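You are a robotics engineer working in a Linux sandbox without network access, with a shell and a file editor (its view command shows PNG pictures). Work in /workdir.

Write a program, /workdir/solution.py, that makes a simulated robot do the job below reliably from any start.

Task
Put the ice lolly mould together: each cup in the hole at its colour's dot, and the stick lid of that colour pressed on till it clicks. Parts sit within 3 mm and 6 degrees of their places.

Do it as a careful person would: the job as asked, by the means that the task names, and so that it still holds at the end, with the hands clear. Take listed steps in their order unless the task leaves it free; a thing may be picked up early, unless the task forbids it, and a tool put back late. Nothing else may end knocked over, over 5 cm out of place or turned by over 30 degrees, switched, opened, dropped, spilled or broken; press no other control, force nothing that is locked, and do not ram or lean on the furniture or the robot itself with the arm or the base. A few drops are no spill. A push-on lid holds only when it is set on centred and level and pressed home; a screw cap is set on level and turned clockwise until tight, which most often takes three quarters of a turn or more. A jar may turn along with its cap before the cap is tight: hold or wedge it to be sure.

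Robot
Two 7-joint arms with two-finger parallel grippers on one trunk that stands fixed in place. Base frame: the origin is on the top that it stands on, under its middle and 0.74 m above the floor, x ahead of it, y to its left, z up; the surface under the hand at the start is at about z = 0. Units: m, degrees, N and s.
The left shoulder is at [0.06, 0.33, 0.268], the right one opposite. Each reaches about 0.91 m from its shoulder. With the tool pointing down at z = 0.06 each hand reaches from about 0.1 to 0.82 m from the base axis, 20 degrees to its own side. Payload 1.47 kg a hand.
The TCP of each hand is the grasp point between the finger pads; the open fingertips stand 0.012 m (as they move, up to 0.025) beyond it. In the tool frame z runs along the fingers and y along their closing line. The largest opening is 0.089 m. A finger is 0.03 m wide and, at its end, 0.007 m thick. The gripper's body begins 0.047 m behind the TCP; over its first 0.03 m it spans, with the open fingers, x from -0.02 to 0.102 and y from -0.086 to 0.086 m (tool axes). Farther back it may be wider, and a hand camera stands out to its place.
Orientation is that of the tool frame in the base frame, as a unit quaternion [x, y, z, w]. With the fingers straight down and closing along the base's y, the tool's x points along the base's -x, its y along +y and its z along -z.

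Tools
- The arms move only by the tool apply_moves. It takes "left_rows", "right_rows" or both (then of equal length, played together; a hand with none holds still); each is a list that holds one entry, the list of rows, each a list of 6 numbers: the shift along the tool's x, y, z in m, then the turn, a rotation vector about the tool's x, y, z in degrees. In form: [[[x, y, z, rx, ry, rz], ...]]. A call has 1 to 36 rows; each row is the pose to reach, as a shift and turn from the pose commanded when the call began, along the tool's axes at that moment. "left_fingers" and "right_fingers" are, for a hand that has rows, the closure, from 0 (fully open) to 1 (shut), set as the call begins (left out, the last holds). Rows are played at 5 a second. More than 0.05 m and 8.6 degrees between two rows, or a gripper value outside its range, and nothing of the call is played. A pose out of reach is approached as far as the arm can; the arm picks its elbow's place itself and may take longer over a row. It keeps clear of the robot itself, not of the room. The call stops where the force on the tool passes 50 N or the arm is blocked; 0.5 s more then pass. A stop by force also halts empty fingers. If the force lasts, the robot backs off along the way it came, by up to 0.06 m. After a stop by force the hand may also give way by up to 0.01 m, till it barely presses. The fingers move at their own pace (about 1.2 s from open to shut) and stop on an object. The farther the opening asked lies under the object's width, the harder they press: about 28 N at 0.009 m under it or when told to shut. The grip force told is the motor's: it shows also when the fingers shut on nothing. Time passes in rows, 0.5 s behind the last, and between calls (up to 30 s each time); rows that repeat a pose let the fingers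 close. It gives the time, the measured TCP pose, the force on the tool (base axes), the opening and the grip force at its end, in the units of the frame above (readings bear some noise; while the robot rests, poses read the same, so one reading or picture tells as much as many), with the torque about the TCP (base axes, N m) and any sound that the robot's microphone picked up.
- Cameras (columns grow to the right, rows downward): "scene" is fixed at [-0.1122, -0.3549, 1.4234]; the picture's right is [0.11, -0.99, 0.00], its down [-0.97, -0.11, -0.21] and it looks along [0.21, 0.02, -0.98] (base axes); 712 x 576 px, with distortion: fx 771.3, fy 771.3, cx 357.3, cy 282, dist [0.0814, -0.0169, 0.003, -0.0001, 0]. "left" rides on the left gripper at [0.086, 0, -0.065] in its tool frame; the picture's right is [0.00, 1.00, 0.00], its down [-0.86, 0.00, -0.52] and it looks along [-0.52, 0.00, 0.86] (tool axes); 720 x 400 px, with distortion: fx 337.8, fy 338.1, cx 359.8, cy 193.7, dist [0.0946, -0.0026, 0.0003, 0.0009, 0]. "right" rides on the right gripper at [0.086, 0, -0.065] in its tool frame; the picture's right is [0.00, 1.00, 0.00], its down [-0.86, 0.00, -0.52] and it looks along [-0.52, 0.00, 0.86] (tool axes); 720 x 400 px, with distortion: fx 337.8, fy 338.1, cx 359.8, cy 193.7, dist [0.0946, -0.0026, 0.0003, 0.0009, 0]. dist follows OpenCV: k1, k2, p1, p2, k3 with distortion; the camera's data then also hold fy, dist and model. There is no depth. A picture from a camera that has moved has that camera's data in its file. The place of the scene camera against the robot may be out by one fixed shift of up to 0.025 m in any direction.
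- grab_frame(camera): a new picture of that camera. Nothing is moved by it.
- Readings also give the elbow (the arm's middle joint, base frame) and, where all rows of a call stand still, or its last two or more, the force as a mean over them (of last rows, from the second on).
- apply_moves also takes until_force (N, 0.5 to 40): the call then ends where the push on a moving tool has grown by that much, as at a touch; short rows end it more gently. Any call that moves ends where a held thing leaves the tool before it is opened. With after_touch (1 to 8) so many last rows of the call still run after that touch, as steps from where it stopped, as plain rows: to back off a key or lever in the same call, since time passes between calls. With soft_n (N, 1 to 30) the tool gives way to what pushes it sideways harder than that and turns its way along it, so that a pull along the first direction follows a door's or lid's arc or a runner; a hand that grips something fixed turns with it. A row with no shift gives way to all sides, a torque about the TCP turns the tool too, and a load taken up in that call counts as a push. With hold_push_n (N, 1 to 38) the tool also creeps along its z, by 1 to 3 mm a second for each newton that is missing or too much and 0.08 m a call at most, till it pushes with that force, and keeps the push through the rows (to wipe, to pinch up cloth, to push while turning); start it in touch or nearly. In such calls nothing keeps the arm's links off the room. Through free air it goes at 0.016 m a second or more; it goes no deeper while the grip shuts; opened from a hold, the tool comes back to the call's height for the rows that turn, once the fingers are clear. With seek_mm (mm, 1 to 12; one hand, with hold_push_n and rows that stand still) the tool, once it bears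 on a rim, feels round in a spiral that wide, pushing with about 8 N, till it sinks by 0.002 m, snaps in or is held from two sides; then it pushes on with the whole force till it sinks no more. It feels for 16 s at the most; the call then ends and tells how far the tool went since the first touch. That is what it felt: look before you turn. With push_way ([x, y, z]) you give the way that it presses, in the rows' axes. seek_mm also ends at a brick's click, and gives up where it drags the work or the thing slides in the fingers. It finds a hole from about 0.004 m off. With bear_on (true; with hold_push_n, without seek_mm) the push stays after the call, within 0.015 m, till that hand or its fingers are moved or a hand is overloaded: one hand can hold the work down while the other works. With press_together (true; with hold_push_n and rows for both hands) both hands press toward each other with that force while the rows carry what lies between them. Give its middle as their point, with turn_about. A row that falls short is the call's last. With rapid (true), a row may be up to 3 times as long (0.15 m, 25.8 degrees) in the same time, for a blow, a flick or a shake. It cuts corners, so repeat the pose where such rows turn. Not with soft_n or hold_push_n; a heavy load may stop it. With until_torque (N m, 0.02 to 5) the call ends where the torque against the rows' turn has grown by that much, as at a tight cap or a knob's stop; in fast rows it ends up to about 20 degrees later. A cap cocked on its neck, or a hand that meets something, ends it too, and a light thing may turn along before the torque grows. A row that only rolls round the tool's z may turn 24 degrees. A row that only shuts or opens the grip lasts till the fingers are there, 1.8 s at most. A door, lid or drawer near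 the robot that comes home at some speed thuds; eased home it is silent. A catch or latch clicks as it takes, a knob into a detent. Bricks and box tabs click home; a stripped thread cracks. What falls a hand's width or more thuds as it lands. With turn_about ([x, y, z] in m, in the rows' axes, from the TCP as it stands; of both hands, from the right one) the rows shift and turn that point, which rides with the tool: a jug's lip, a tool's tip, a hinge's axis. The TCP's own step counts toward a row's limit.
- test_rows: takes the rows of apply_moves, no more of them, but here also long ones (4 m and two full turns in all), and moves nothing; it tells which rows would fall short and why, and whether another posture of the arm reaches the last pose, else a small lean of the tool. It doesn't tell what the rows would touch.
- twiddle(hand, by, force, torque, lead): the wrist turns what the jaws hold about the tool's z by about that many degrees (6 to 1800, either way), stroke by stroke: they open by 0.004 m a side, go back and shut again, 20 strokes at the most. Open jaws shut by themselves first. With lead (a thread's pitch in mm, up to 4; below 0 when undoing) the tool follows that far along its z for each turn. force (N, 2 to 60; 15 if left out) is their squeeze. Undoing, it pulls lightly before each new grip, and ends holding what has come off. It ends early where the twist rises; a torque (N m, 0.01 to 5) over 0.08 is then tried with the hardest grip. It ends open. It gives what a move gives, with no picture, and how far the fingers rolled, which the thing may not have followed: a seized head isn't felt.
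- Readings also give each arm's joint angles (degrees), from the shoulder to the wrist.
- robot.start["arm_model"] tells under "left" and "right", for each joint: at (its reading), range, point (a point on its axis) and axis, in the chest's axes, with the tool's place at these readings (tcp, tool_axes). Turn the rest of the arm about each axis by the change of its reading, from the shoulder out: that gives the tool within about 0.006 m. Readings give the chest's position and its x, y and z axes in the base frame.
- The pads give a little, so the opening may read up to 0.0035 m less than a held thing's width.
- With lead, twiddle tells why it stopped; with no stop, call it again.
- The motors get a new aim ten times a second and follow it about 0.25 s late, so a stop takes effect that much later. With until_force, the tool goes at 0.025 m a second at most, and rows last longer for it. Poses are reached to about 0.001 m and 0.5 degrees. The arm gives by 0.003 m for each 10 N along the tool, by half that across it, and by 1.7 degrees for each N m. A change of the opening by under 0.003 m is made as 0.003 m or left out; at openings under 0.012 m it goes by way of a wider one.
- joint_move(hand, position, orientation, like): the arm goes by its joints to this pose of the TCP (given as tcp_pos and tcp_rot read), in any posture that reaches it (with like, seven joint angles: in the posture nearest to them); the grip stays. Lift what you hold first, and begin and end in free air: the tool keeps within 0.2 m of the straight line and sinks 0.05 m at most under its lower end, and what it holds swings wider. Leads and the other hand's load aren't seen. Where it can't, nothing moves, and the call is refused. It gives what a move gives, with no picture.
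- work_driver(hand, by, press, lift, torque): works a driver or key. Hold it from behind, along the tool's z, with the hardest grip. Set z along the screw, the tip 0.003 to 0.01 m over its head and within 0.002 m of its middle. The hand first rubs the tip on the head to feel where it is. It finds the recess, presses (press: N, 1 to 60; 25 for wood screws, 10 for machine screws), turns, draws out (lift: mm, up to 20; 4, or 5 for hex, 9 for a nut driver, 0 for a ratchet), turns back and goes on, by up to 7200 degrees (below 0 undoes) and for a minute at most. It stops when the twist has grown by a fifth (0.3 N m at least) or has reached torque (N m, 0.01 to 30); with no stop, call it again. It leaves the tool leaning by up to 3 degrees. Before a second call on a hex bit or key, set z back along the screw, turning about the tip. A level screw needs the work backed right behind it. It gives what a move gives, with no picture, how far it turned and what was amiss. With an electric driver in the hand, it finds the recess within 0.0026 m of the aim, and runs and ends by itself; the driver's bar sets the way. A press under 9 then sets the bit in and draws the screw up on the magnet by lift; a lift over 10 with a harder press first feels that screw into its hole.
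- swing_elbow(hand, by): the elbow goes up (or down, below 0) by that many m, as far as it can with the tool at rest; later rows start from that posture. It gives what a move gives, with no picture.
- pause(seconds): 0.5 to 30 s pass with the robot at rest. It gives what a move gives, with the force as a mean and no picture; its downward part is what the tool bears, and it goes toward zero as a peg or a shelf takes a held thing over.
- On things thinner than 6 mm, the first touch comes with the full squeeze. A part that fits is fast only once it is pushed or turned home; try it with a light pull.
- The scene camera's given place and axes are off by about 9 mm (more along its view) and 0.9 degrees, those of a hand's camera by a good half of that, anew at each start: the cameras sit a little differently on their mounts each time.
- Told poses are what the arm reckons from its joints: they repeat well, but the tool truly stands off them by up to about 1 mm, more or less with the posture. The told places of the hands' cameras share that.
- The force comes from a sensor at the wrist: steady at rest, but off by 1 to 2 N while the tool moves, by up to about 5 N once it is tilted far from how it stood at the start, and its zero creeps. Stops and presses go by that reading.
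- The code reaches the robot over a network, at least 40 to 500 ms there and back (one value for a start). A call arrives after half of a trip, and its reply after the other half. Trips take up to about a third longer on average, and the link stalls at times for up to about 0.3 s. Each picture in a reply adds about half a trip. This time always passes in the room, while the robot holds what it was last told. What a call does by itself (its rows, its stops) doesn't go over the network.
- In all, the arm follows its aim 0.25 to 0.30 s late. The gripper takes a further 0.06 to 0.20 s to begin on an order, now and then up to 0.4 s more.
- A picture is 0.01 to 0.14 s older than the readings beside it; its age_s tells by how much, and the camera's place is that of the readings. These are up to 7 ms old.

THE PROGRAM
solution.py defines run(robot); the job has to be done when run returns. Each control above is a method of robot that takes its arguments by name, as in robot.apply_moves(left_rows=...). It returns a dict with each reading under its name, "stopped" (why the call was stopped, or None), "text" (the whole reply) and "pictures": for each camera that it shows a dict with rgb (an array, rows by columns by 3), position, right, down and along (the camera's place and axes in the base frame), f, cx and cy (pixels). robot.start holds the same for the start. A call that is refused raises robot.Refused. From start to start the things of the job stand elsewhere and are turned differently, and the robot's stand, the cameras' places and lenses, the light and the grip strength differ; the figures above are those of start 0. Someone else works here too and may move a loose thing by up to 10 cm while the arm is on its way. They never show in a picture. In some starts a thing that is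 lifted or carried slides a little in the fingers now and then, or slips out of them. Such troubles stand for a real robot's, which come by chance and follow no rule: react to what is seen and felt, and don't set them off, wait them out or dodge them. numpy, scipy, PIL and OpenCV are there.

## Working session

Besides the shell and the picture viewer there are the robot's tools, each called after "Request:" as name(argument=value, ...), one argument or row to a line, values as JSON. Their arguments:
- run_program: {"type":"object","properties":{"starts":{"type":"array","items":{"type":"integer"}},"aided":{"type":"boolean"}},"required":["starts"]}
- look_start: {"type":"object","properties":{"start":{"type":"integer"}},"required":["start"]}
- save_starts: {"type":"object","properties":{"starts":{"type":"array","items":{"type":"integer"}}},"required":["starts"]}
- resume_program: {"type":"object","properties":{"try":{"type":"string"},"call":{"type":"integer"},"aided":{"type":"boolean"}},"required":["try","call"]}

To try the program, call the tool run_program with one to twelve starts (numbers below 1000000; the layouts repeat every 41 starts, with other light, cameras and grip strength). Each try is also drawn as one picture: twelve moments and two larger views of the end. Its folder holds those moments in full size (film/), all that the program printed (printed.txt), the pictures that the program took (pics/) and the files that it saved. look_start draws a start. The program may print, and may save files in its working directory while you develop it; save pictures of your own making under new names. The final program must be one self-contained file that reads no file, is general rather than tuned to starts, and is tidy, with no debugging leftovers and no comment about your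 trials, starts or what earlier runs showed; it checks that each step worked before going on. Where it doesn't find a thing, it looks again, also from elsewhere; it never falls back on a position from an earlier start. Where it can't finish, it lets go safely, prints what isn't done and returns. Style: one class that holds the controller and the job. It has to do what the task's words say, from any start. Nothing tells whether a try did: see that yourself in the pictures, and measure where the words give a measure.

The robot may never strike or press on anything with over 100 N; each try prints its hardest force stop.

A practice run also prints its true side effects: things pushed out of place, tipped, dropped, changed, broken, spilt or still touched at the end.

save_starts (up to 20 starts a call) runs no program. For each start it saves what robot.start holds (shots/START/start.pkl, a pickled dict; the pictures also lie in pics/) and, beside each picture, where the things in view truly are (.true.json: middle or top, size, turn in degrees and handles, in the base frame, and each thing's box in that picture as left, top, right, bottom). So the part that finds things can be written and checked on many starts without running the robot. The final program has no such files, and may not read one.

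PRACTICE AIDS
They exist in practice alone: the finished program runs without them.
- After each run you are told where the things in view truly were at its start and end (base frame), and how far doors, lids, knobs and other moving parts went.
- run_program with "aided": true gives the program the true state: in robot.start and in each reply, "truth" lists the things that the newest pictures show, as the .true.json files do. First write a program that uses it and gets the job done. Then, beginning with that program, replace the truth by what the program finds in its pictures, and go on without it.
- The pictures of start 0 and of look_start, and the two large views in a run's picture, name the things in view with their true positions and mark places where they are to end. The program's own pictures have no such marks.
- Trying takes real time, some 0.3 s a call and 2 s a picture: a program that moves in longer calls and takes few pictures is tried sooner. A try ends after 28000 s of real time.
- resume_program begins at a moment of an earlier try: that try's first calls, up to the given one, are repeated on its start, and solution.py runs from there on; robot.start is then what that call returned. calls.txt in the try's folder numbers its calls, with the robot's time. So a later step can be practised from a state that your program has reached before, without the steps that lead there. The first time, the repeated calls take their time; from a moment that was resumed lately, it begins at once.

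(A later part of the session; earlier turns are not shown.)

View /workdir/pics/m0.png

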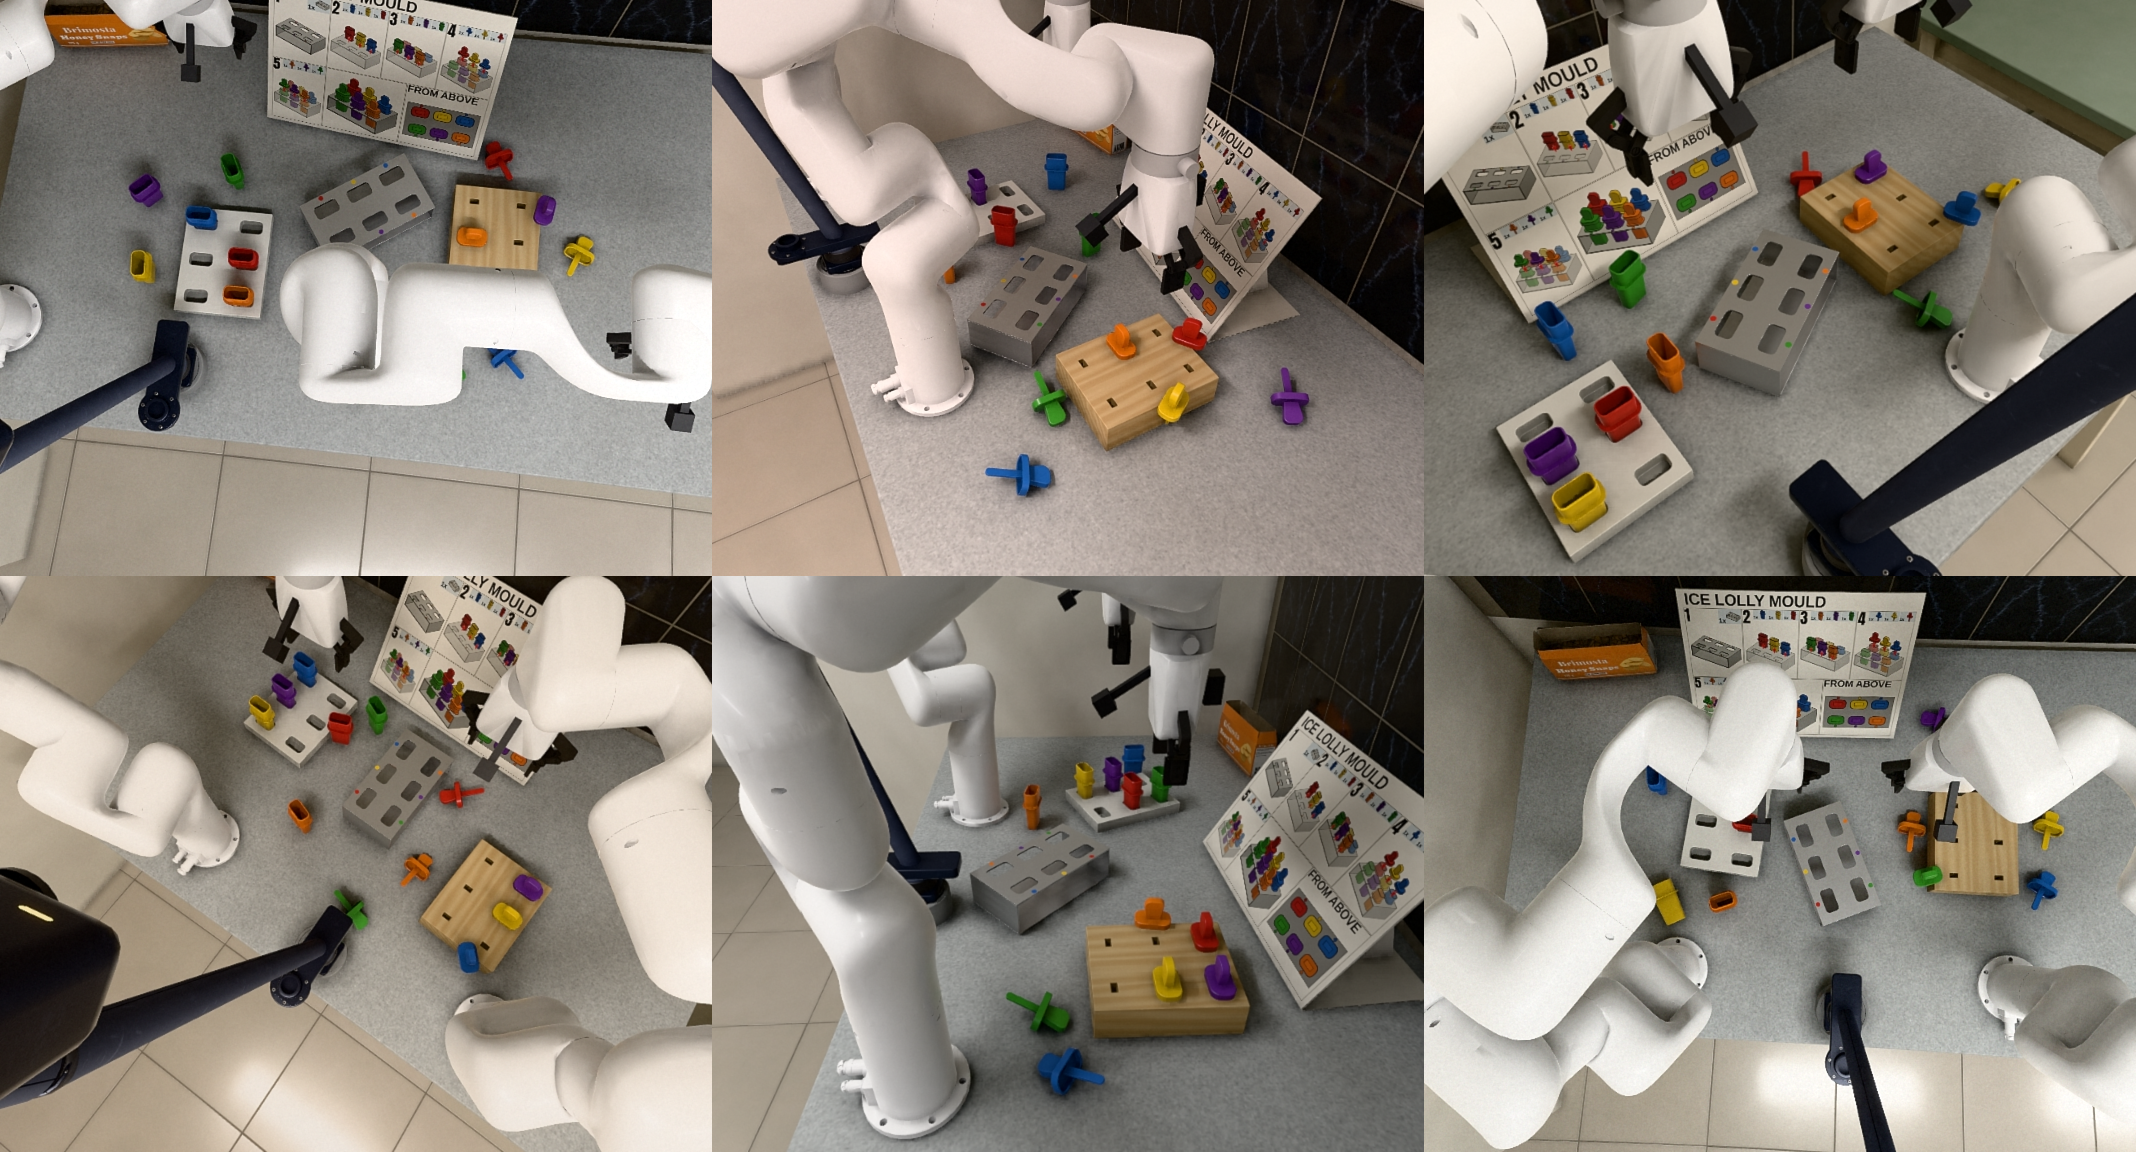

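View /workdir/pics/m6.png

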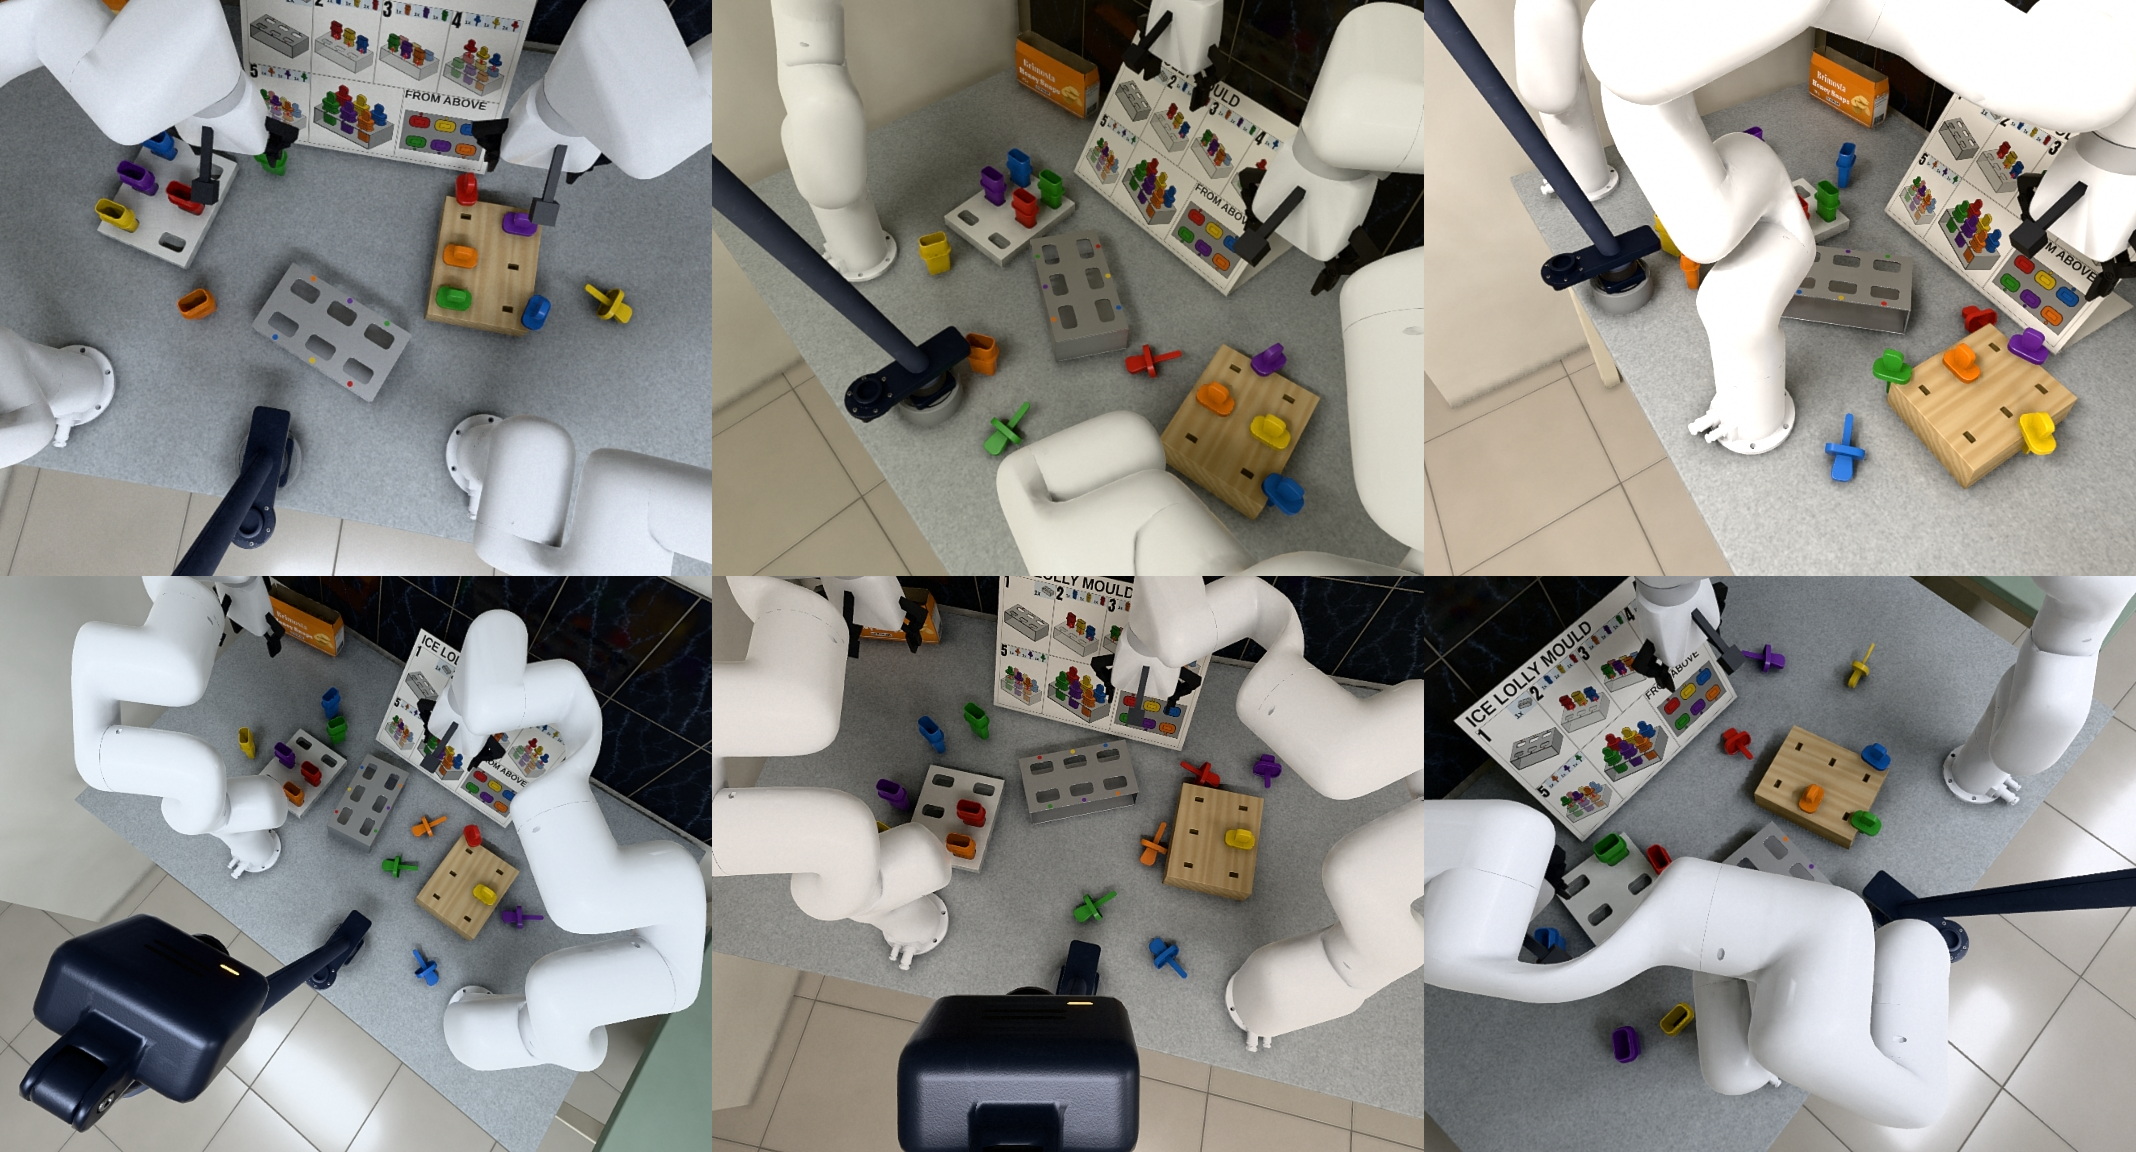

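```bash
cd /workdir; python3 -c "
import json,pickle
for i in range(40):
    d=pickle.load(open(f'shots/{i}/start.pkl','rb'))
    th={}
    for c in ['scene','left','right']:
        for t in json.load(open(f'shots/{i}/pics/000_{c}.true.json'))['things']: th[t['name']]=t
    print('---',i,d['left_tcp_pos'],d['right_tcp_pos'],d['pictures']['scene']['position'],d['chest position'])
    if i<12:
      for n,t in th.items(): print('  ',n,t['centre'],t['size'],t['yaw'],t['tilt'],t['foot_top_z'])
"
```

```text
--- 0 [0.5127, -0.0304, 0.2626] [0.0685, -0.7308, 0.3708] [-0.1122 -0.3549  1.4234] [-0.0, 0.0, 0.2682]
   lolly stand [0.326, -0.311, 0.033] [0.22, 0.12, 0.066] -56.0 0 [0.0, 0.066]
   red lolly cup [0.205, -0.097, 0.048] [0.055, 0.034, 0.085] -89.0 0 [0.005, 0.09]
   yellow lolly cup [0.172, 0.085, 0.043] [0.055, 0.034, 0.085] 8.0 0 [0.0, 0.085]
   blue lolly cup [0.274, -0.01, 0.048] [0.055, 0.034, 0.085] -89.0 0 [0.005, 0.09]
   green lolly cup [0.373, -0.052, 0.043] [0.055, 0.034, 0.085] 28.0 0 [0.0, 0.085]
   purple lolly cup [0.318, 0.103, 0.043] [0.055, 0.034, 0.085] 136.0 0 [0.0, 0.085]
   orange lolly cup [0.135, -0.098, 0.048] [0.055, 0.034, 0.085] -89.0 0 [0.005, 0.09]
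   red stick lid [0.456, -0.554, 0.02] [0.054, 0.034, 0.092] 117.0 108 [-0.01, 0.049]
   yellow stick lid [0.284, -0.71, 0.02] [0.054, 0.034, 0.092] 66.0 108 [-0.01, 0.049]
   blue stick lid [0.079, -0.591, 0.02] [0.054, 0.034, 0.092] 132.0 108 [-0.01, 0.049]
   green stick lid [0.022, -0.482, 0.02] [0.054, 0.034, 0.092] -141.0 108 [-0.01, 0.049]
   purple stick lid [0.354, -0.635, 0.054] [0.054, 0.034, 0.092] -10.0 3 [0.007, 0.101]
   orange stick lid [0.29, -0.507, 0.054] [0.054, 0.034, 0.092] -90.0 0 [0.008, 0.1]
   leaflet [0.579, -0.313, 0.133] [0.42, 0.193, 0.265] -96.0 0 [0.0, 0.265]
   biscuit box [0.65, 0.23, 0.055] [0.215, 0.055, 0.11] -82.0 0 [0.0, 0.11]
   cup drainer [0.205, -0.054, 0.012] [0.16, 0.2, 0.024] -89.0 0 [0.0, 0.024]
--- 1 [0.4619, -0.0236, 0.306] [0.3364, -0.4989, 0.2782] [-0.0626 -0.9951  0.7849] [-0.0, 0.0, 0.268]
   lolly stand [0.265, -0.26, 0.033] [0.22, 0.12, 0.066] 36.0 0 [0.0, 0.066]
   red lolly cup [0.31, -0.038, 0.043] [0.055, 0.034, 0.085] -45.0 0 [0.0, 0.085]
   blue lolly cup [0.501, 0.102, 0.043] [0.055, 0.034, 0.085] -31.0 0 [0.0, 0.085]
   green lolly cup [0.454, -0.146, 0.043] [0.055, 0.034, 0.085] -166.0 0 [0.0, 0.085]
   purple lolly cup [0.309, 0.105, 0.048] [0.055, 0.034, 0.085] -87.0 0 [0.005, 0.09]
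   orange lolly cup [0.17, -0.088, 0.043] [0.055, 0.034, 0.085] -107.0 0 [0.0, 0.085]
   red stick lid [0.447, -0.478, 0.054] [0.054, 0.034, 0.092] 126.0 2 [0.007, 0.101]
   yellow stick lid [0.349, -0.574, 0.053] [0.054, 0.034, 0.092] -150.0 6 [0.004, 0.102]
   blue stick lid [0.109, -0.55, 0.02] [0.054, 0.034, 0.092] 68.0 108 [-0.01, 0.049]
   green stick lid [0.203, -0.451, 0.02] [0.054, 0.034, 0.092] -2.0 108 [-0.01, 0.049]
   purple stick lid [0.54, -0.619, 0.02] [0.054, 0.034, 0.092] -29.0 108 [-0.01, 0.049]
   orange stick lid [0.34, -0.442, 0.054] [0.054, 0.034, 0.092] -89.0 0 [0.008, 0.1]
   stick block [0.341, -0.485, 0.028] [0.16, 0.2, 0.056] -89.0 0 [0.0, 0.056]
   cup drainer [0.312, 0.062, 0.012] [0.16, 0.2, 0.024] -87.0 0 [0.0, 0.024]
   leaflet [0.627, -0.262, 0.133] [0.42, 0.193, 0.265] -96.0 0 [0.0, 0.265]
--- 2 [0.3171, -0.0465, 0.371] [0.3297, -0.3257, 0.3668] [-0.1493  0.2391  0.8159] [-0.0001, -0.0001, 0.2681]
   lolly stand [0.31, -0.146, 0.033] [0.22, 0.12, 0.066] -63.0 0 [0.0, 0.066]
   red lolly cup [0.29, 0.109, 0.048] [0.055, 0.034, 0.085] -92.0 0 [0.005, 0.09]
   yellow lolly cup [0.223, 0.197, 0.048] [0.055, 0.034, 0.085] -92.0 0 [0.005, 0.09]
   blue lolly cup [0.459, 0.104, 0.043] [0.055, 0.034, 0.085] 2.0 0 [0.0, 0.085]
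   green lolly cup [0.474, -0.017, 0.043] [0.055, 0.034, 0.085] 107.0 0 [0.0, 0.085]
   purple lolly cup [0.293, 0.195, 0.048] [0.055, 0.034, 0.085] -92.0 0 [0.005, 0.09]
   orange lolly cup [0.321, 0.021, 0.043] [0.055, 0.034, 0.085] 180.0 0 [0.0, 0.085]
   red stick lid [0.5, -0.378, 0.02] [0.054, 0.034, 0.092] -129.0 108 [-0.01, 0.049]
   yellow stick lid [0.244, -0.606, 0.02] [0.054, 0.034, 0.092] -79.0 108 [-0.01, 0.049]
   blue stick lid [0.248, -0.47, 0.054] [0.054, 0.034, 0.092] 23.0 3 [0.006, 0.101]
   green stick lid [0.182, -0.32, 0.02] [0.054, 0.034, 0.092] -62.0 108 [-0.01, 0.049]
   purple stick lid [0.404, -0.432, 0.054] [0.054, 0.034, 0.092] -92.0 0 [0.008, 0.1]
   orange stick lid [0.337, -0.344, 0.054] [0.054, 0.034, 0.092] -92.0 0 [0.008, 0.1]
   stick block [0.336, -0.387, 0.028] [0.16, 0.2, 0.056] -92.0 0 [0.0, 0.056]
   cup drainer [0.292, 0.152, 0.012] [0.16, 0.2, 0.024] -92.0 0 [0.0, 0.024]
   leaflet [0.627, -0.088, 0.133] [0.42, 0.193, 0.265] -90.0 0 [0.0, 0.265]
--- 3 [0.383, 0.2591, 0.3017] [0.3826, -0.086, 0.3166] [-0.0546 -0.1335  0.9846] [0.0001, 0.0001, 0.2681]
   lolly stand [0.362, 0.064, 0.033] [0.22, 0.12, 0.066] -3.0 0 [0.0, 0.066]
   red lolly cup [0.405, 0.238, 0.043] [0.055, 0.034, 0.085] 110.0 0 [0.0, 0.085]
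   yellow lolly cup [0.335, 0.391, 0.048] [0.055, 0.034, 0.085] -94.0 0 [0.005, 0.09]
   blue lolly cup [0.475, 0.381, 0.048] [0.055, 0.034, 0.085] -94.0 0 [0.005, 0.09]
   green lolly cup [0.475, 0.193, 0.043] [0.055, 0.034, 0.085] 63.0 0 [0.0, 0.085]
   purple lolly cup [0.405, 0.386, 0.048] [0.055, 0.034, 0.085] -94.0 0 [0.005, 0.09]
   orange lolly cup [0.193, 0.188, 0.043] [0.055, 0.034, 0.085] -110.0 0 [0.0, 0.085]
   red stick lid [0.435, -0.052, 0.02] [0.054, 0.034, 0.092] -142.0 108 [-0.01, 0.049]
   yellow stick lid [0.248, -0.251, 0.054] [0.054, 0.034, 0.092] -94.0 0 [0.008, 0.1]
   blue stick lid [0.142, -0.23, 0.054] [0.054, 0.034, 0.092] -139.0 3 [0.006, 0.101]
   green stick lid [0.1, 0.003, 0.02] [0.054, 0.034, 0.092] -14.0 108 [-0.01, 0.049]
   purple stick lid [0.318, -0.256, 0.054] [0.054, 0.034, 0.092] -94.0 0 [0.008, 0.1]
   orange stick lid [0.237, -0.061, 0.02] [0.054, 0.034, 0.092] 83.0 108 [-0.01, 0.049]
   cup drainer [0.402, 0.343, 0.012] [0.16, 0.2, 0.024] -94.0 0 [0.0, 0.024]
   stick block [0.251, -0.208, 0.028] [0.16, 0.2, 0.056] -94.0 0 [0.0, 0.056]
   leaflet [0.644, 0.054, 0.133] [0.42, 0.193, 0.265] -94.0 0 [0.0, 0.265]
--- 4 [0.3478, 0.3055, 0.3489] [0.3901, -0.0339, 0.2933] [ 0.2346 -0.7261  0.6318] [0.0001, 0.0, 0.2681]
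   lolly stand [0.204, 0.052, 0.033] [0.22, 0.12, 0.066] -136.0 0 [0.0, 0.066]
   red lolly cup [0.389, 0.311, 0.048] [0.055, 0.034, 0.085] -66.0 0 [0.005, 0.09]
   yellow lolly cup [0.291, 0.362, 0.048] [0.055, 0.034, 0.085] -66.0 0 [0.005, 0.09]
   blue lolly cup [0.41, 0.473, 0.043] [0.055, 0.034, 0.085] -177.0 0 [0.0, 0.085]
   green lolly cup [0.453, 0.339, 0.048] [0.055, 0.034, 0.085] -66.0 0 [0.005, 0.09]
   purple lolly cup [0.355, 0.39, 0.048] [0.055, 0.034, 0.085] -66.0 0 [0.005, 0.09]
   orange lolly cup [0.179, 0.272, 0.043] [0.055, 0.034, 0.085] -100.0 0 [0.0, 0.085]
   red stick lid [0.445, -0.14, 0.054] [0.054, 0.034, 0.092] -89.0 0 [0.008, 0.1]
   yellow stick lid [0.377, -0.227, 0.054] [0.054, 0.034, 0.092] -89.0 0 [0.008, 0.1]
   blue stick lid [0.248, -0.328, 0.02] [0.054, 0.034, 0.092] -120.0 108 [-0.01, 0.049]
   green stick lid [0.202, -0.231, 0.02] [0.054, 0.034, 0.092] 72.0 108 [-0.01, 0.049]
   purple stick lid [0.447, -0.226, 0.054] [0.054, 0.034, 0.092] -89.0 0 [0.008, 0.1]
   orange stick lid [0.376, -0.101, 0.054] [0.054, 0.034, 0.092] 172.0 0 [0.008, 0.1]
   stick block [0.376, -0.184, 0.028] [0.16, 0.2, 0.056] -89.0 0 [0.0, 0.056]
   leaflet [0.639, -0.006, 0.133] [0.42, 0.193, 0.265] -84.0 0 [0.0, 0.265]
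   cup drainer [0.372, 0.35, 0.012] [0.16, 0.2, 0.024] -66.0 0 [0.0, 0.024]
--- 5 [0.3599, 0.1541, 0.3374] [0.3796, -0.0952, 0.2936] [0.1159 0.1158 1.0927] [-0.0001, -0.0, 0.2679]
   lolly stand [0.282, 0.032, 0.033] [0.22, 0.12, 0.066] 23.0 0 [0.0, 0.066]
   red lolly cup [0.354, 0.204, 0.048] [0.055, 0.034, 0.085] -96.0 0 [0.005, 0.09]
   yellow lolly cup [0.192, 0.356, 0.015] [0.055, 0.034, 0.085] -63.0 82 [-0.008, 0.038]
   blue lolly cup [0.437, 0.39, 0.043] [0.055, 0.034, 0.085] 7.0 0 [0.0, 0.085]
   green lolly cup [0.424, 0.198, 0.048] [0.055, 0.034, 0.085] -96.0 0 [0.005, 0.09]
   orange lolly cup [0.196, 0.24, 0.043] [0.055, 0.034, 0.085] -68.0 0 [0.0, 0.085]
   red stick lid [0.487, -0.202, 0.02] [0.054, 0.034, 0.092] 40.0 108 [-0.01, 0.049]
   yellow stick lid [0.376, -0.404, 0.02] [0.054, 0.034, 0.092] 70.0 108 [-0.01, 0.049]
   blue stick lid [0.252, -0.389, 0.02] [0.054, 0.034, 0.092] 60.0 108 [-0.01, 0.049]
   green stick lid [0.265, -0.157, 0.052] [0.054, 0.034, 0.092] 106.0 10 [0.001, 0.102]
   purple stick lid [0.601, -0.194, 0.02] [0.054, 0.034, 0.092] 164.0 108 [-0.01, 0.049]
   orange stick lid [0.36, -0.133, 0.02] [0.054, 0.034, 0.092] 80.0 108 [-0.01, 0.049]
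   stick block [0.34, -0.25, 0.028] [0.16, 0.2, 0.056] -90.0 0 [0.0, 0.056]
   cup drainer [0.358, 0.247, 0.012] [0.16, 0.2, 0.024] -96.0 0 [0.0, 0.024]
   leaflet [0.656, 0.118, 0.133] [0.42, 0.193, 0.265] -88.0 0 [0.0, 0.265]
--- 6 [0.3821, 0.0848, 0.2951] [0.4126, -0.2823, 0.3181] [ 0.0411 -0.1287  1.0789] [0.0, -0.0001, 0.2681]
   lolly stand [0.204, -0.06, 0.033] [0.22, 0.12, 0.066] 68.0 0 [0.0, 0.066]
   red lolly cup [0.38, 0.212, 0.048] [0.055, 0.034, 0.085] -104.0 0 [0.005, 0.09]
   yellow lolly cup [0.332, 0.312, 0.048] [0.055, 0.034, 0.085] -104.0 0 [0.005, 0.09]
   blue lolly cup [0.468, 0.279, 0.048] [0.055, 0.034, 0.085] -104.0 0 [0.005, 0.09]
   green lolly cup [0.477, 0.092, 0.043] [0.055, 0.034, 0.085] -100.0 0 [0.0, 0.085]
   purple lolly cup [0.4, 0.295, 0.048] [0.055, 0.034, 0.085] -104.0 0 [0.005, 0.09]
   orange lolly cup [0.211, 0.156, 0.043] [0.055, 0.034, 0.085] 131.0 0 [0.0, 0.085]
   red stick lid [0.47, -0.237, 0.052] [0.054, 0.034, 0.092] 8.0 10 [0.001, 0.102]
   yellow stick lid [0.334, -0.49, 0.02] [0.054, 0.034, 0.092] -22.0 108 [-0.01, 0.049]
   blue stick lid [0.287, -0.369, 0.054] [0.054, 0.034, 0.092] 164.0 3 [0.007, 0.101]
   green stick lid [0.287, -0.241, 0.054] [0.054, 0.034, 0.092] -91.0 0 [0.008, 0.1]
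   purple stick lid [0.426, -0.329, 0.054] [0.054, 0.034, 0.092] -91.0 0 [0.008, 0.1]
   orange stick lid [0.357, -0.242, 0.054] [0.054, 0.034, 0.092] -91.0 0 [0.008, 0.1]
   stick block [0.356, -0.285, 0.028] [0.16, 0.2, 0.056] -91.0 0 [0.0, 0.056]
   cup drainer [0.39, 0.254, 0.012] [0.16, 0.2, 0.024] -104.0 0 [0.0, 0.024]
   leaflet [0.624, -0.06, 0.133] [0.42, 0.193, 0.265] -90.0 0 [0.0, 0.265]
--- 7 [0.5065, 0.0221, 0.3399] [0.3489, -0.3039, 0.3608] [-0.1456 -0.4749  0.9145] [-0.0002, 0.0, 0.268]
   lolly stand [0.294, -0.009, 0.033] [0.22, 0.12, 0.066] -117.0 0 [0.0, 0.066]
   red lolly cup [0.336, 0.19, 0.048] [0.055, 0.034, 0.085] -83.0 0 [0.005, 0.09]
   yellow lolly cup [0.151, 0.211, 0.043] [0.055, 0.034, 0.085] 162.0 0 [0.0, 0.085]
   blue lolly cup [0.395, 0.284, 0.048] [0.055, 0.034, 0.085] -83.0 0 [0.005, 0.09]
   green lolly cup [0.405, 0.199, 0.048] [0.055, 0.034, 0.085] -83.0 0 [0.005, 0.09]
   purple lolly cup [0.325, 0.275, 0.048] [0.055, 0.034, 0.085] -83.0 0 [0.005, 0.09]
   orange lolly cup [0.093, -0.013, 0.043] [0.055, 0.034, 0.085] 125.0 0 [0.0, 0.085]
   red stick lid [0.309, -0.185, 0.02] [0.054, 0.034, 0.092] -123.0 108 [-0.01, 0.049]
   yellow stick lid [0.331, -0.389, 0.054] [0.054, 0.034, 0.092] -76.0 0 [0.008, 0.1]
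   blue stick lid [0.276, -0.453, 0.052] [0.054, 0.034, 0.092] 94.0 8 [0.003, 0.102]
   green stick lid [0.059, -0.129, 0.02] [0.054, 0.034, 0.092] -80.0 108 [-0.01, 0.049]
   purple stick lid [0.422, -0.314, 0.054] [0.054, 0.034, 0.092] 171.0 2 [0.007, 0.101]
   orange stick lid [0.309, -0.306, 0.054] [0.054, 0.034, 0.092] -76.0 0 [0.008, 0.1]
   leaflet [0.605, 0.042, 0.133] [0.42, 0.193, 0.265] -90.0 0 [0.0, 0.265]
   stick block [0.32, -0.347, 0.028] [0.16, 0.2, 0.056] -76.0 0 [0.0, 0.056]
   cup drainer [0.331, 0.233, 0.012] [0.16, 0.2, 0.024] -83.0 0 [0.0, 0.024]
--- 8 [0.492, -0.011, 0.3311] [0.3813, -0.5043, 0.2904] [-0.1494 -0.7522  0.7798] [-0.0, -0.0001, 0.268]
   lolly stand [0.308, -0.221, 0.033] [0.22, 0.12, 0.066] 137.0 0 [0.0, 0.066]
   red lolly cup [0.333, -0.043, 0.048] [0.055, 0.034, 0.085] -90.0 0 [0.005, 0.09]
   yellow lolly cup [0.117, 0.05, 0.043] [0.055, 0.034, 0.085] -68.0 0 [0.0, 0.085]
   blue lolly cup [0.514, 0.042, 0.043] [0.055, 0.034, 0.085] 37.0 0 [0.0, 0.085]
   green lolly cup [0.403, -0.043, 0.048] [0.055, 0.034, 0.085] -90.0 0 [0.005, 0.09]
   purple lolly cup [0.384, 0.2, 0.043] [0.055, 0.034, 0.085] 5.0 0 [0.0, 0.085]
   orange lolly cup [0.113, -0.041, 0.043] [0.055, 0.034, 0.085] -120.0 0 [0.0, 0.085]
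   red stick lid [0.46, -0.399, 0.02] [0.054, 0.034, 0.092] 167.0 108 [-0.01, 0.049]
   yellow stick lid [0.345, -0.587, 0.054] [0.054, 0.034, 0.092] 65.0 2 [0.007, 0.101]
   blue stick lid [0.137, -0.452, 0.02] [0.054, 0.034, 0.092] -44.0 108 [-0.01, 0.049]
   green stick lid [0.251, -0.41, 0.053] [0.054, 0.034, 0.092] -55.0 6 [0.004, 0.102]
   purple stick lid [0.444, -0.488, 0.054] [0.054, 0.034, 0.092] -70.0 0 [0.008, 0.1]
   orange stick lid [0.34, -0.457, 0.054] [0.054, 0.034, 0.092] -90.0 0 [0.008, 0.1]
   stick block [0.34, -0.5, 0.028] [0.16, 0.2, 0.056] -90.0 0 [0.0, 0.056]
   cup drainer [0.333, 0.0, 0.012] [0.16, 0.2, 0.024] -90.0 0 [0.0, 0.024]
   leaflet [0.617, -0.289, 0.133] [0.42, 0.193, 0.265] -90.0 0 [0.0, 0.265]
--- 9 [0.384, 0.5132, 0.3103] [0.3897, 0.0362, 0.3515] [-0.0574 -0.0914  1.0776] [0.0001, 0.0, 0.268]
   lolly stand [0.321, 0.168, 0.033] [0.22, 0.12, 0.066] 9.0 0 [0.0, 0.066]
   red lolly cup [0.29, 0.327, 0.048] [0.055, 0.034, 0.085] -90.0 0 [0.005, 0.09]
   yellow lolly cup [0.262, 0.519, 0.043] [0.055, 0.034, 0.085] -139.0 0 [0.0, 0.085]
   blue lolly cup [0.489, 0.418, 0.043] [0.055, 0.034, 0.085] 176.0 0 [0.0, 0.085]
   green lolly cup [0.433, 0.355, 0.043] [0.055, 0.034, 0.085] -27.0 0 [0.0, 0.085]
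   purple lolly cup [0.29, 0.413, 0.048] [0.055, 0.034, 0.085] -90.0 0 [0.005, 0.09]
   orange lolly cup [0.22, 0.327, 0.048] [0.055, 0.034, 0.085] -90.0 0 [0.005, 0.09]
   red stick lid [0.395, -0.092, 0.054] [0.054, 0.034, 0.092] -128.0 1 [0.008, 0.1]
   yellow stick lid [0.29, -0.193, 0.054] [0.054, 0.034, 0.092] -90.0 0 [0.008, 0.1]
   blue stick lid [0.075, -0.178, 0.02] [0.054, 0.034, 0.092] -20.0 108 [-0.01, 0.049]
   green stick lid [0.236, 0.006, 0.02] [0.054, 0.034, 0.092] -153.0 108 [-0.01, 0.049]
   purple stick lid [0.311, -0.298, 0.02] [0.054, 0.034, 0.092] -146.0 108 [-0.01, 0.049]
   orange stick lid [0.372, 0.01, 0.02] [0.054, 0.034, 0.092] -121.0 108 [-0.01, 0.049]
   leaflet [0.587, 0.061, 0.133] [0.42, 0.193, 0.265] -91.0 0 [0.0, 0.265]
   cup drainer [0.29, 0.37, 0.012] [0.16, 0.2, 0.024] -90.0 0 [0.0, 0.024]
   stick block [0.29, -0.15, 0.028] [0.16, 0.2, 0.056] -90.0 0 [0.0, 0.056]
--- 10 [0.4473, 0.4165, 0.3291] [0.4627, -0.0029, 0.2752] [-0.1248 -0.0164  1.1021] [0.0001, -0.0001, 0.2681]
   lolly stand [0.404, 0.087, 0.033] [0.22, 0.12, 0.066] -66.0 0 [0.0, 0.066]
   red lolly cup [0.282, 0.273, 0.048] [0.055, 0.034, 0.085] -90.0 0 [0.005, 0.09]
   yellow lolly cup [0.2, 0.419, 0.043] [0.055, 0.034, 0.085] -110.0 0 [0.0, 0.085]
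   blue lolly cup [0.437, 0.402, 0.043] [0.055, 0.034, 0.085] -124.0 0 [0.0, 0.085]
   green lolly cup [0.489, 0.321, 0.043] [0.055, 0.034, 0.085] 63.0 0 [0.0, 0.085]
   purple lolly cup [0.29, 0.437, 0.043] [0.055, 0.034, 0.085] 83.0 0 [0.0, 0.085]
   orange lolly cup [0.212, 0.274, 0.048] [0.055, 0.034, 0.085] -90.0 0 [0.005, 0.09]
   red stick lid [0.487, -0.154, 0.02] [0.054, 0.034, 0.092] -10.0 108 [-0.01, 0.049]
   yellow stick lid [0.34, -0.243, 0.054] [0.054, 0.034, 0.092] -90.0 0 [0.008, 0.1]
   blue stick lid [0.093, -0.155, 0.02] [0.054, 0.034, 0.092] 140.0 108 [-0.01, 0.049]
   green stick lid [0.164, -0.002, 0.02] [0.054, 0.034, 0.092] -137.0 108 [-0.01, 0.049]
   purple stick lid [0.52, -0.288, 0.02] [0.054, 0.034, 0.092] 92.0 108 [-0.01, 0.049]
   orange stick lid [0.314, -0.091, 0.02] [0.054, 0.034, 0.092] -103.0 108 [-0.01, 0.049]
   leaflet [0.646, 0.095, 0.133] [0.42, 0.193, 0.265] -93.0 0 [0.0, 0.265]
   stick block [0.34, -0.2, 0.028] [0.16, 0.2, 0.056] -90.0 0 [0.0, 0.056]
   cup drainer [0.282, 0.316, 0.012] [0.16, 0.2, 0.024] -90.0 0 [0.0, 0.024]
--- 11 [0.3355, 0.3803, 0.3677] [0.4624, -0.0188, 0.3281] [0.0198 0.2758 1.0436] [-0.0001, -0.0, 0.268]
   lolly stand [0.177, 0.091, 0.033] [0.22, 0.12, 0.066] -7.0 0 [0.0, 0.066]
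   red lolly cup [0.379, 0.202, 0.043] [0.055, 0.034, 0.085] -18.0 0 [0.0, 0.085]
   yellow lolly cup [0.171, 0.375, 0.043] [0.055, 0.034, 0.085] 85.0 0 [0.0, 0.085]
   blue lolly cup [0.419, 0.428, 0.043] [0.055, 0.034, 0.085] -45.0 0 [0.0, 0.085]
   green lolly cup [0.459, 0.243, 0.048] [0.055, 0.034, 0.085] -99.0 0 [0.005, 0.09]
   purple lolly cup [0.206, 0.455, 0.043] [0.055, 0.034, 0.085] 145.0 0 [0.0, 0.085]
   red stick lid [0.442, -0.072, 0.02] [0.054, 0.034, 0.092] 76.0 108 [-0.01, 0.049]
   yellow stick lid [0.37, -0.361, 0.03] [0.054, 0.034, 0.092] 99.0 114 [-0.014, 0.073]
   blue stick lid [0.216, -0.203, 0.054] [0.054, 0.034, 0.092] 2.0 3 [0.007, 0.101]
   green stick lid [0.149, -0.091, 0.054] [0.054, 0.034, 0.092] 11.0 3 [0.006, 0.101]
   purple stick lid [0.538, -0.251, 0.02] [0.054, 0.034, 0.092] -51.0 108 [-0.01, 0.049]
   orange stick lid [0.253, -0.063, 0.054] [0.054, 0.034, 0.092] -77.0 0 [0.008, 0.1]
   leaflet [0.625, 0.052, 0.133] [0.42, 0.193, 0.265] -91.0 0 [0.0, 0.265]
   stick block [0.263, -0.105, 0.028] [0.16, 0.2, 0.056] -77.0 0 [0.0, 0.056]
   cup drainer [0.396, 0.296, 0.012] [0.16, 0.2, 0.024] -99.0 0 [0.0, 0.024]
--- 12 [0.3088, 0.6436, 0.263] [0.452, -0.1003, 0.2733] [0.0497 0.3435 1.1169] [-0.0, -0.0001, 0.2678]
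--- 13 [0.3835, 0.0779, 0.3174] [0.3318, -0.2084, 0.3709] [-0.1433 -0.0633  1.0962] [-0.0, -0.0001, 0.2682]
--- 14 [0.4721, 0.2971, 0.2639] [0.3849, -0.0717, 0.3247] [0.0946 0.0327 1.0733] [-0.0, 0.0001, 0.2679]
--- 15 [0.5364, -0.0036, 0.2769] [0.069, -0.7304, 0.3184] [ 0.0907 -0.2282  1.0838] [-0.0, -0.0002, 0.2679]
--- 16 [0.3886, 0.0489, 0.3276] [0.4864, -0.3129, 0.2716] [-0.0622  0.0276  1.064 ] [0.0001, -0.0, 0.268]
--- 17 [0.3188, -0.0308, 0.3716] [0.3959, -0.5037, 0.2803] [-0.2664  0.2138  0.7702] [-0.0, -0.0, 0.2681]
--- 18 [0.4247, 0.1833, 0.2744] [0.445, -0.1258, 0.267] [ 0.1148 -0.0167  1.0359] [0.0001, -0.0001, 0.268]
--- 19 [0.4192, 0.1966, 0.2775] [0.4523, -0.0977, 0.2744] [-0.078  -0.0015  0.7558] [-0.0001, 0.0001, 0.268]
--- 20 [0.5057, 0.028, 0.2782] [0.454, -0.4804, 0.3671] [-0.0337  0.0717  1.0951] [0.0001, -0.0, 0.268]
--- 21 [0.3934, 0.4898, 0.2846] [0.3876, 0.056, 0.3525] [-0.2543 -0.275   0.778 ] [0.0001, -0.0002, 0.2681]
--- 22 [0.4118, 0.2114, 0.3159] [0.4511, -0.222, 0.2686] [-0.3625 -0.5345  0.7878] [0.0, 0.0001, 0.2681]
--- 23 [0.3604, 0.153, 0.3465] [0.4101, -0.2141, 0.3176] [ 0.05   -0.1749  1.0777] [0.0001, 0.0, 0.2683]
--- 24 [0.3191, 0.0326, 0.3711] [0.372, -0.2753, 0.3009] [ 0.0027 -0.2337  1.0789] [-0.0001, 0.0, 0.268]
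--- 25 [0.4103, 0.5114, 0.2993] [0.463, 0.008, 0.3096] [0.0365 0.1052 1.1156] [0.0, 0.0, 0.268]
--- 26 [0.4108, 0.2129, 0.3162] [0.3795, -0.0963, 0.3239] [-0.0294  0.2319  1.0729] [0.0, 0.0, 0.2679]
--- 27 [0.318, 0.0412, 0.3707] [0.3732, -0.274, 0.3291] [-0.0802 -0.071   1.0572] [-0.0002, 0.0, 0.2677]
--- 28 [0.4243, 0.4803, 0.2828] [0.4622, 0.0194, 0.3194] [-0.4036  0.6806  0.7545] [-0.0002, 0.0, 0.268]
--- 29 [0.4028, 0.2281, 0.2824] [0.3618, -0.1494, 0.312] [0.0926 0.0456 1.083 ] [-0.0001, -0.0, 0.2678]
--- 30 [0.4452, 0.1261, 0.2756] [0.3955, -0.2403, 0.3438] [ 0.0181 -0.2271  1.0986] [0.0, 0.0001, 0.2681]
--- 31 [0.4389, 0.4671, 0.2722] [0.319, 0.0293, 0.3673] [0.0729 0.1158 1.1143] [-0.0, 0.0001, 0.268]
--- 32 [0.3538, 0.5344, 0.3525] [0.4629, 0.0032, 0.2748] [-0.0215 -0.0043  1.0425] [0.0001, 0.0001, 0.2681]
--- 33 [0.3862, 0.2544, 0.3374] [0.3772, -0.1049, 0.338] [-0.1149  0.4644  0.9112] [0.0002, -0.0001, 0.268]
--- 34 [0.4102, 0.4573, 0.3644] [0.4619, -0.0307, 0.262] [ 0.1105 -0.7153  0.5271] [0.0001, 0.0001, 0.268]
--- 35 [0.3987, 0.2358, 0.2893] [0.4481, -0.1166, 0.2753] [-0.1012  0.4597  0.8653] [0.0002, -0.0001, 0.2679]
--- 36 [0.3897, 0.0364, 0.3231] [0.3817, -0.437, 0.2992] [ 0.039  -0.387   1.0916] [0.0002, 0.0, 0.2678]
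--- 37 [0.3572, 0.1622, 0.3509] [0.4259, -0.1812, 0.2642] [-0.0782 -0.01    0.7561] [-0.0, -0.0001, 0.268]
--- 38 [0.3162, -0.0504, 0.3708] [0.384, -0.5133, 0.2987] [-1.2601 -1.4022  1.265 ] [-0.0, -0.0001, 0.2681]
--- 39 [0.3895, 0.0435, 0.2923] [0.3978, -0.237, 0.2867] [-0.1464 -0.4613  0.9458] [-0.0001, -0.0, 0.2681]
```

Request:
save_starts(
  starts=[40,41,42,43,79,82],
)

```text
shots/40: start.pkl, pics/000_scene.true.json, pics/000_right.true.json, pics/000_left.true.json
shots/41: start.pkl, pics/000_scene.true.json, pics/000_right.true.json, pics/000_left.true.json
shots/42: start.pkl, pics/000_scene.true.json, pics/000_right.true.json, pics/000_left.true.json
shots/43: start.pkl, pics/000_scene.true.json, pics/000_right.true.json, pics/000_left.true.json
shots/79: start.pkl, pics/000_scene.true.json, pics/000_right.true.json, pics/000_left.true.json
shots/82: start.pkl, pics/000_scene.true.json, pics/000_right.true.json, pics/000_left.true.json
```

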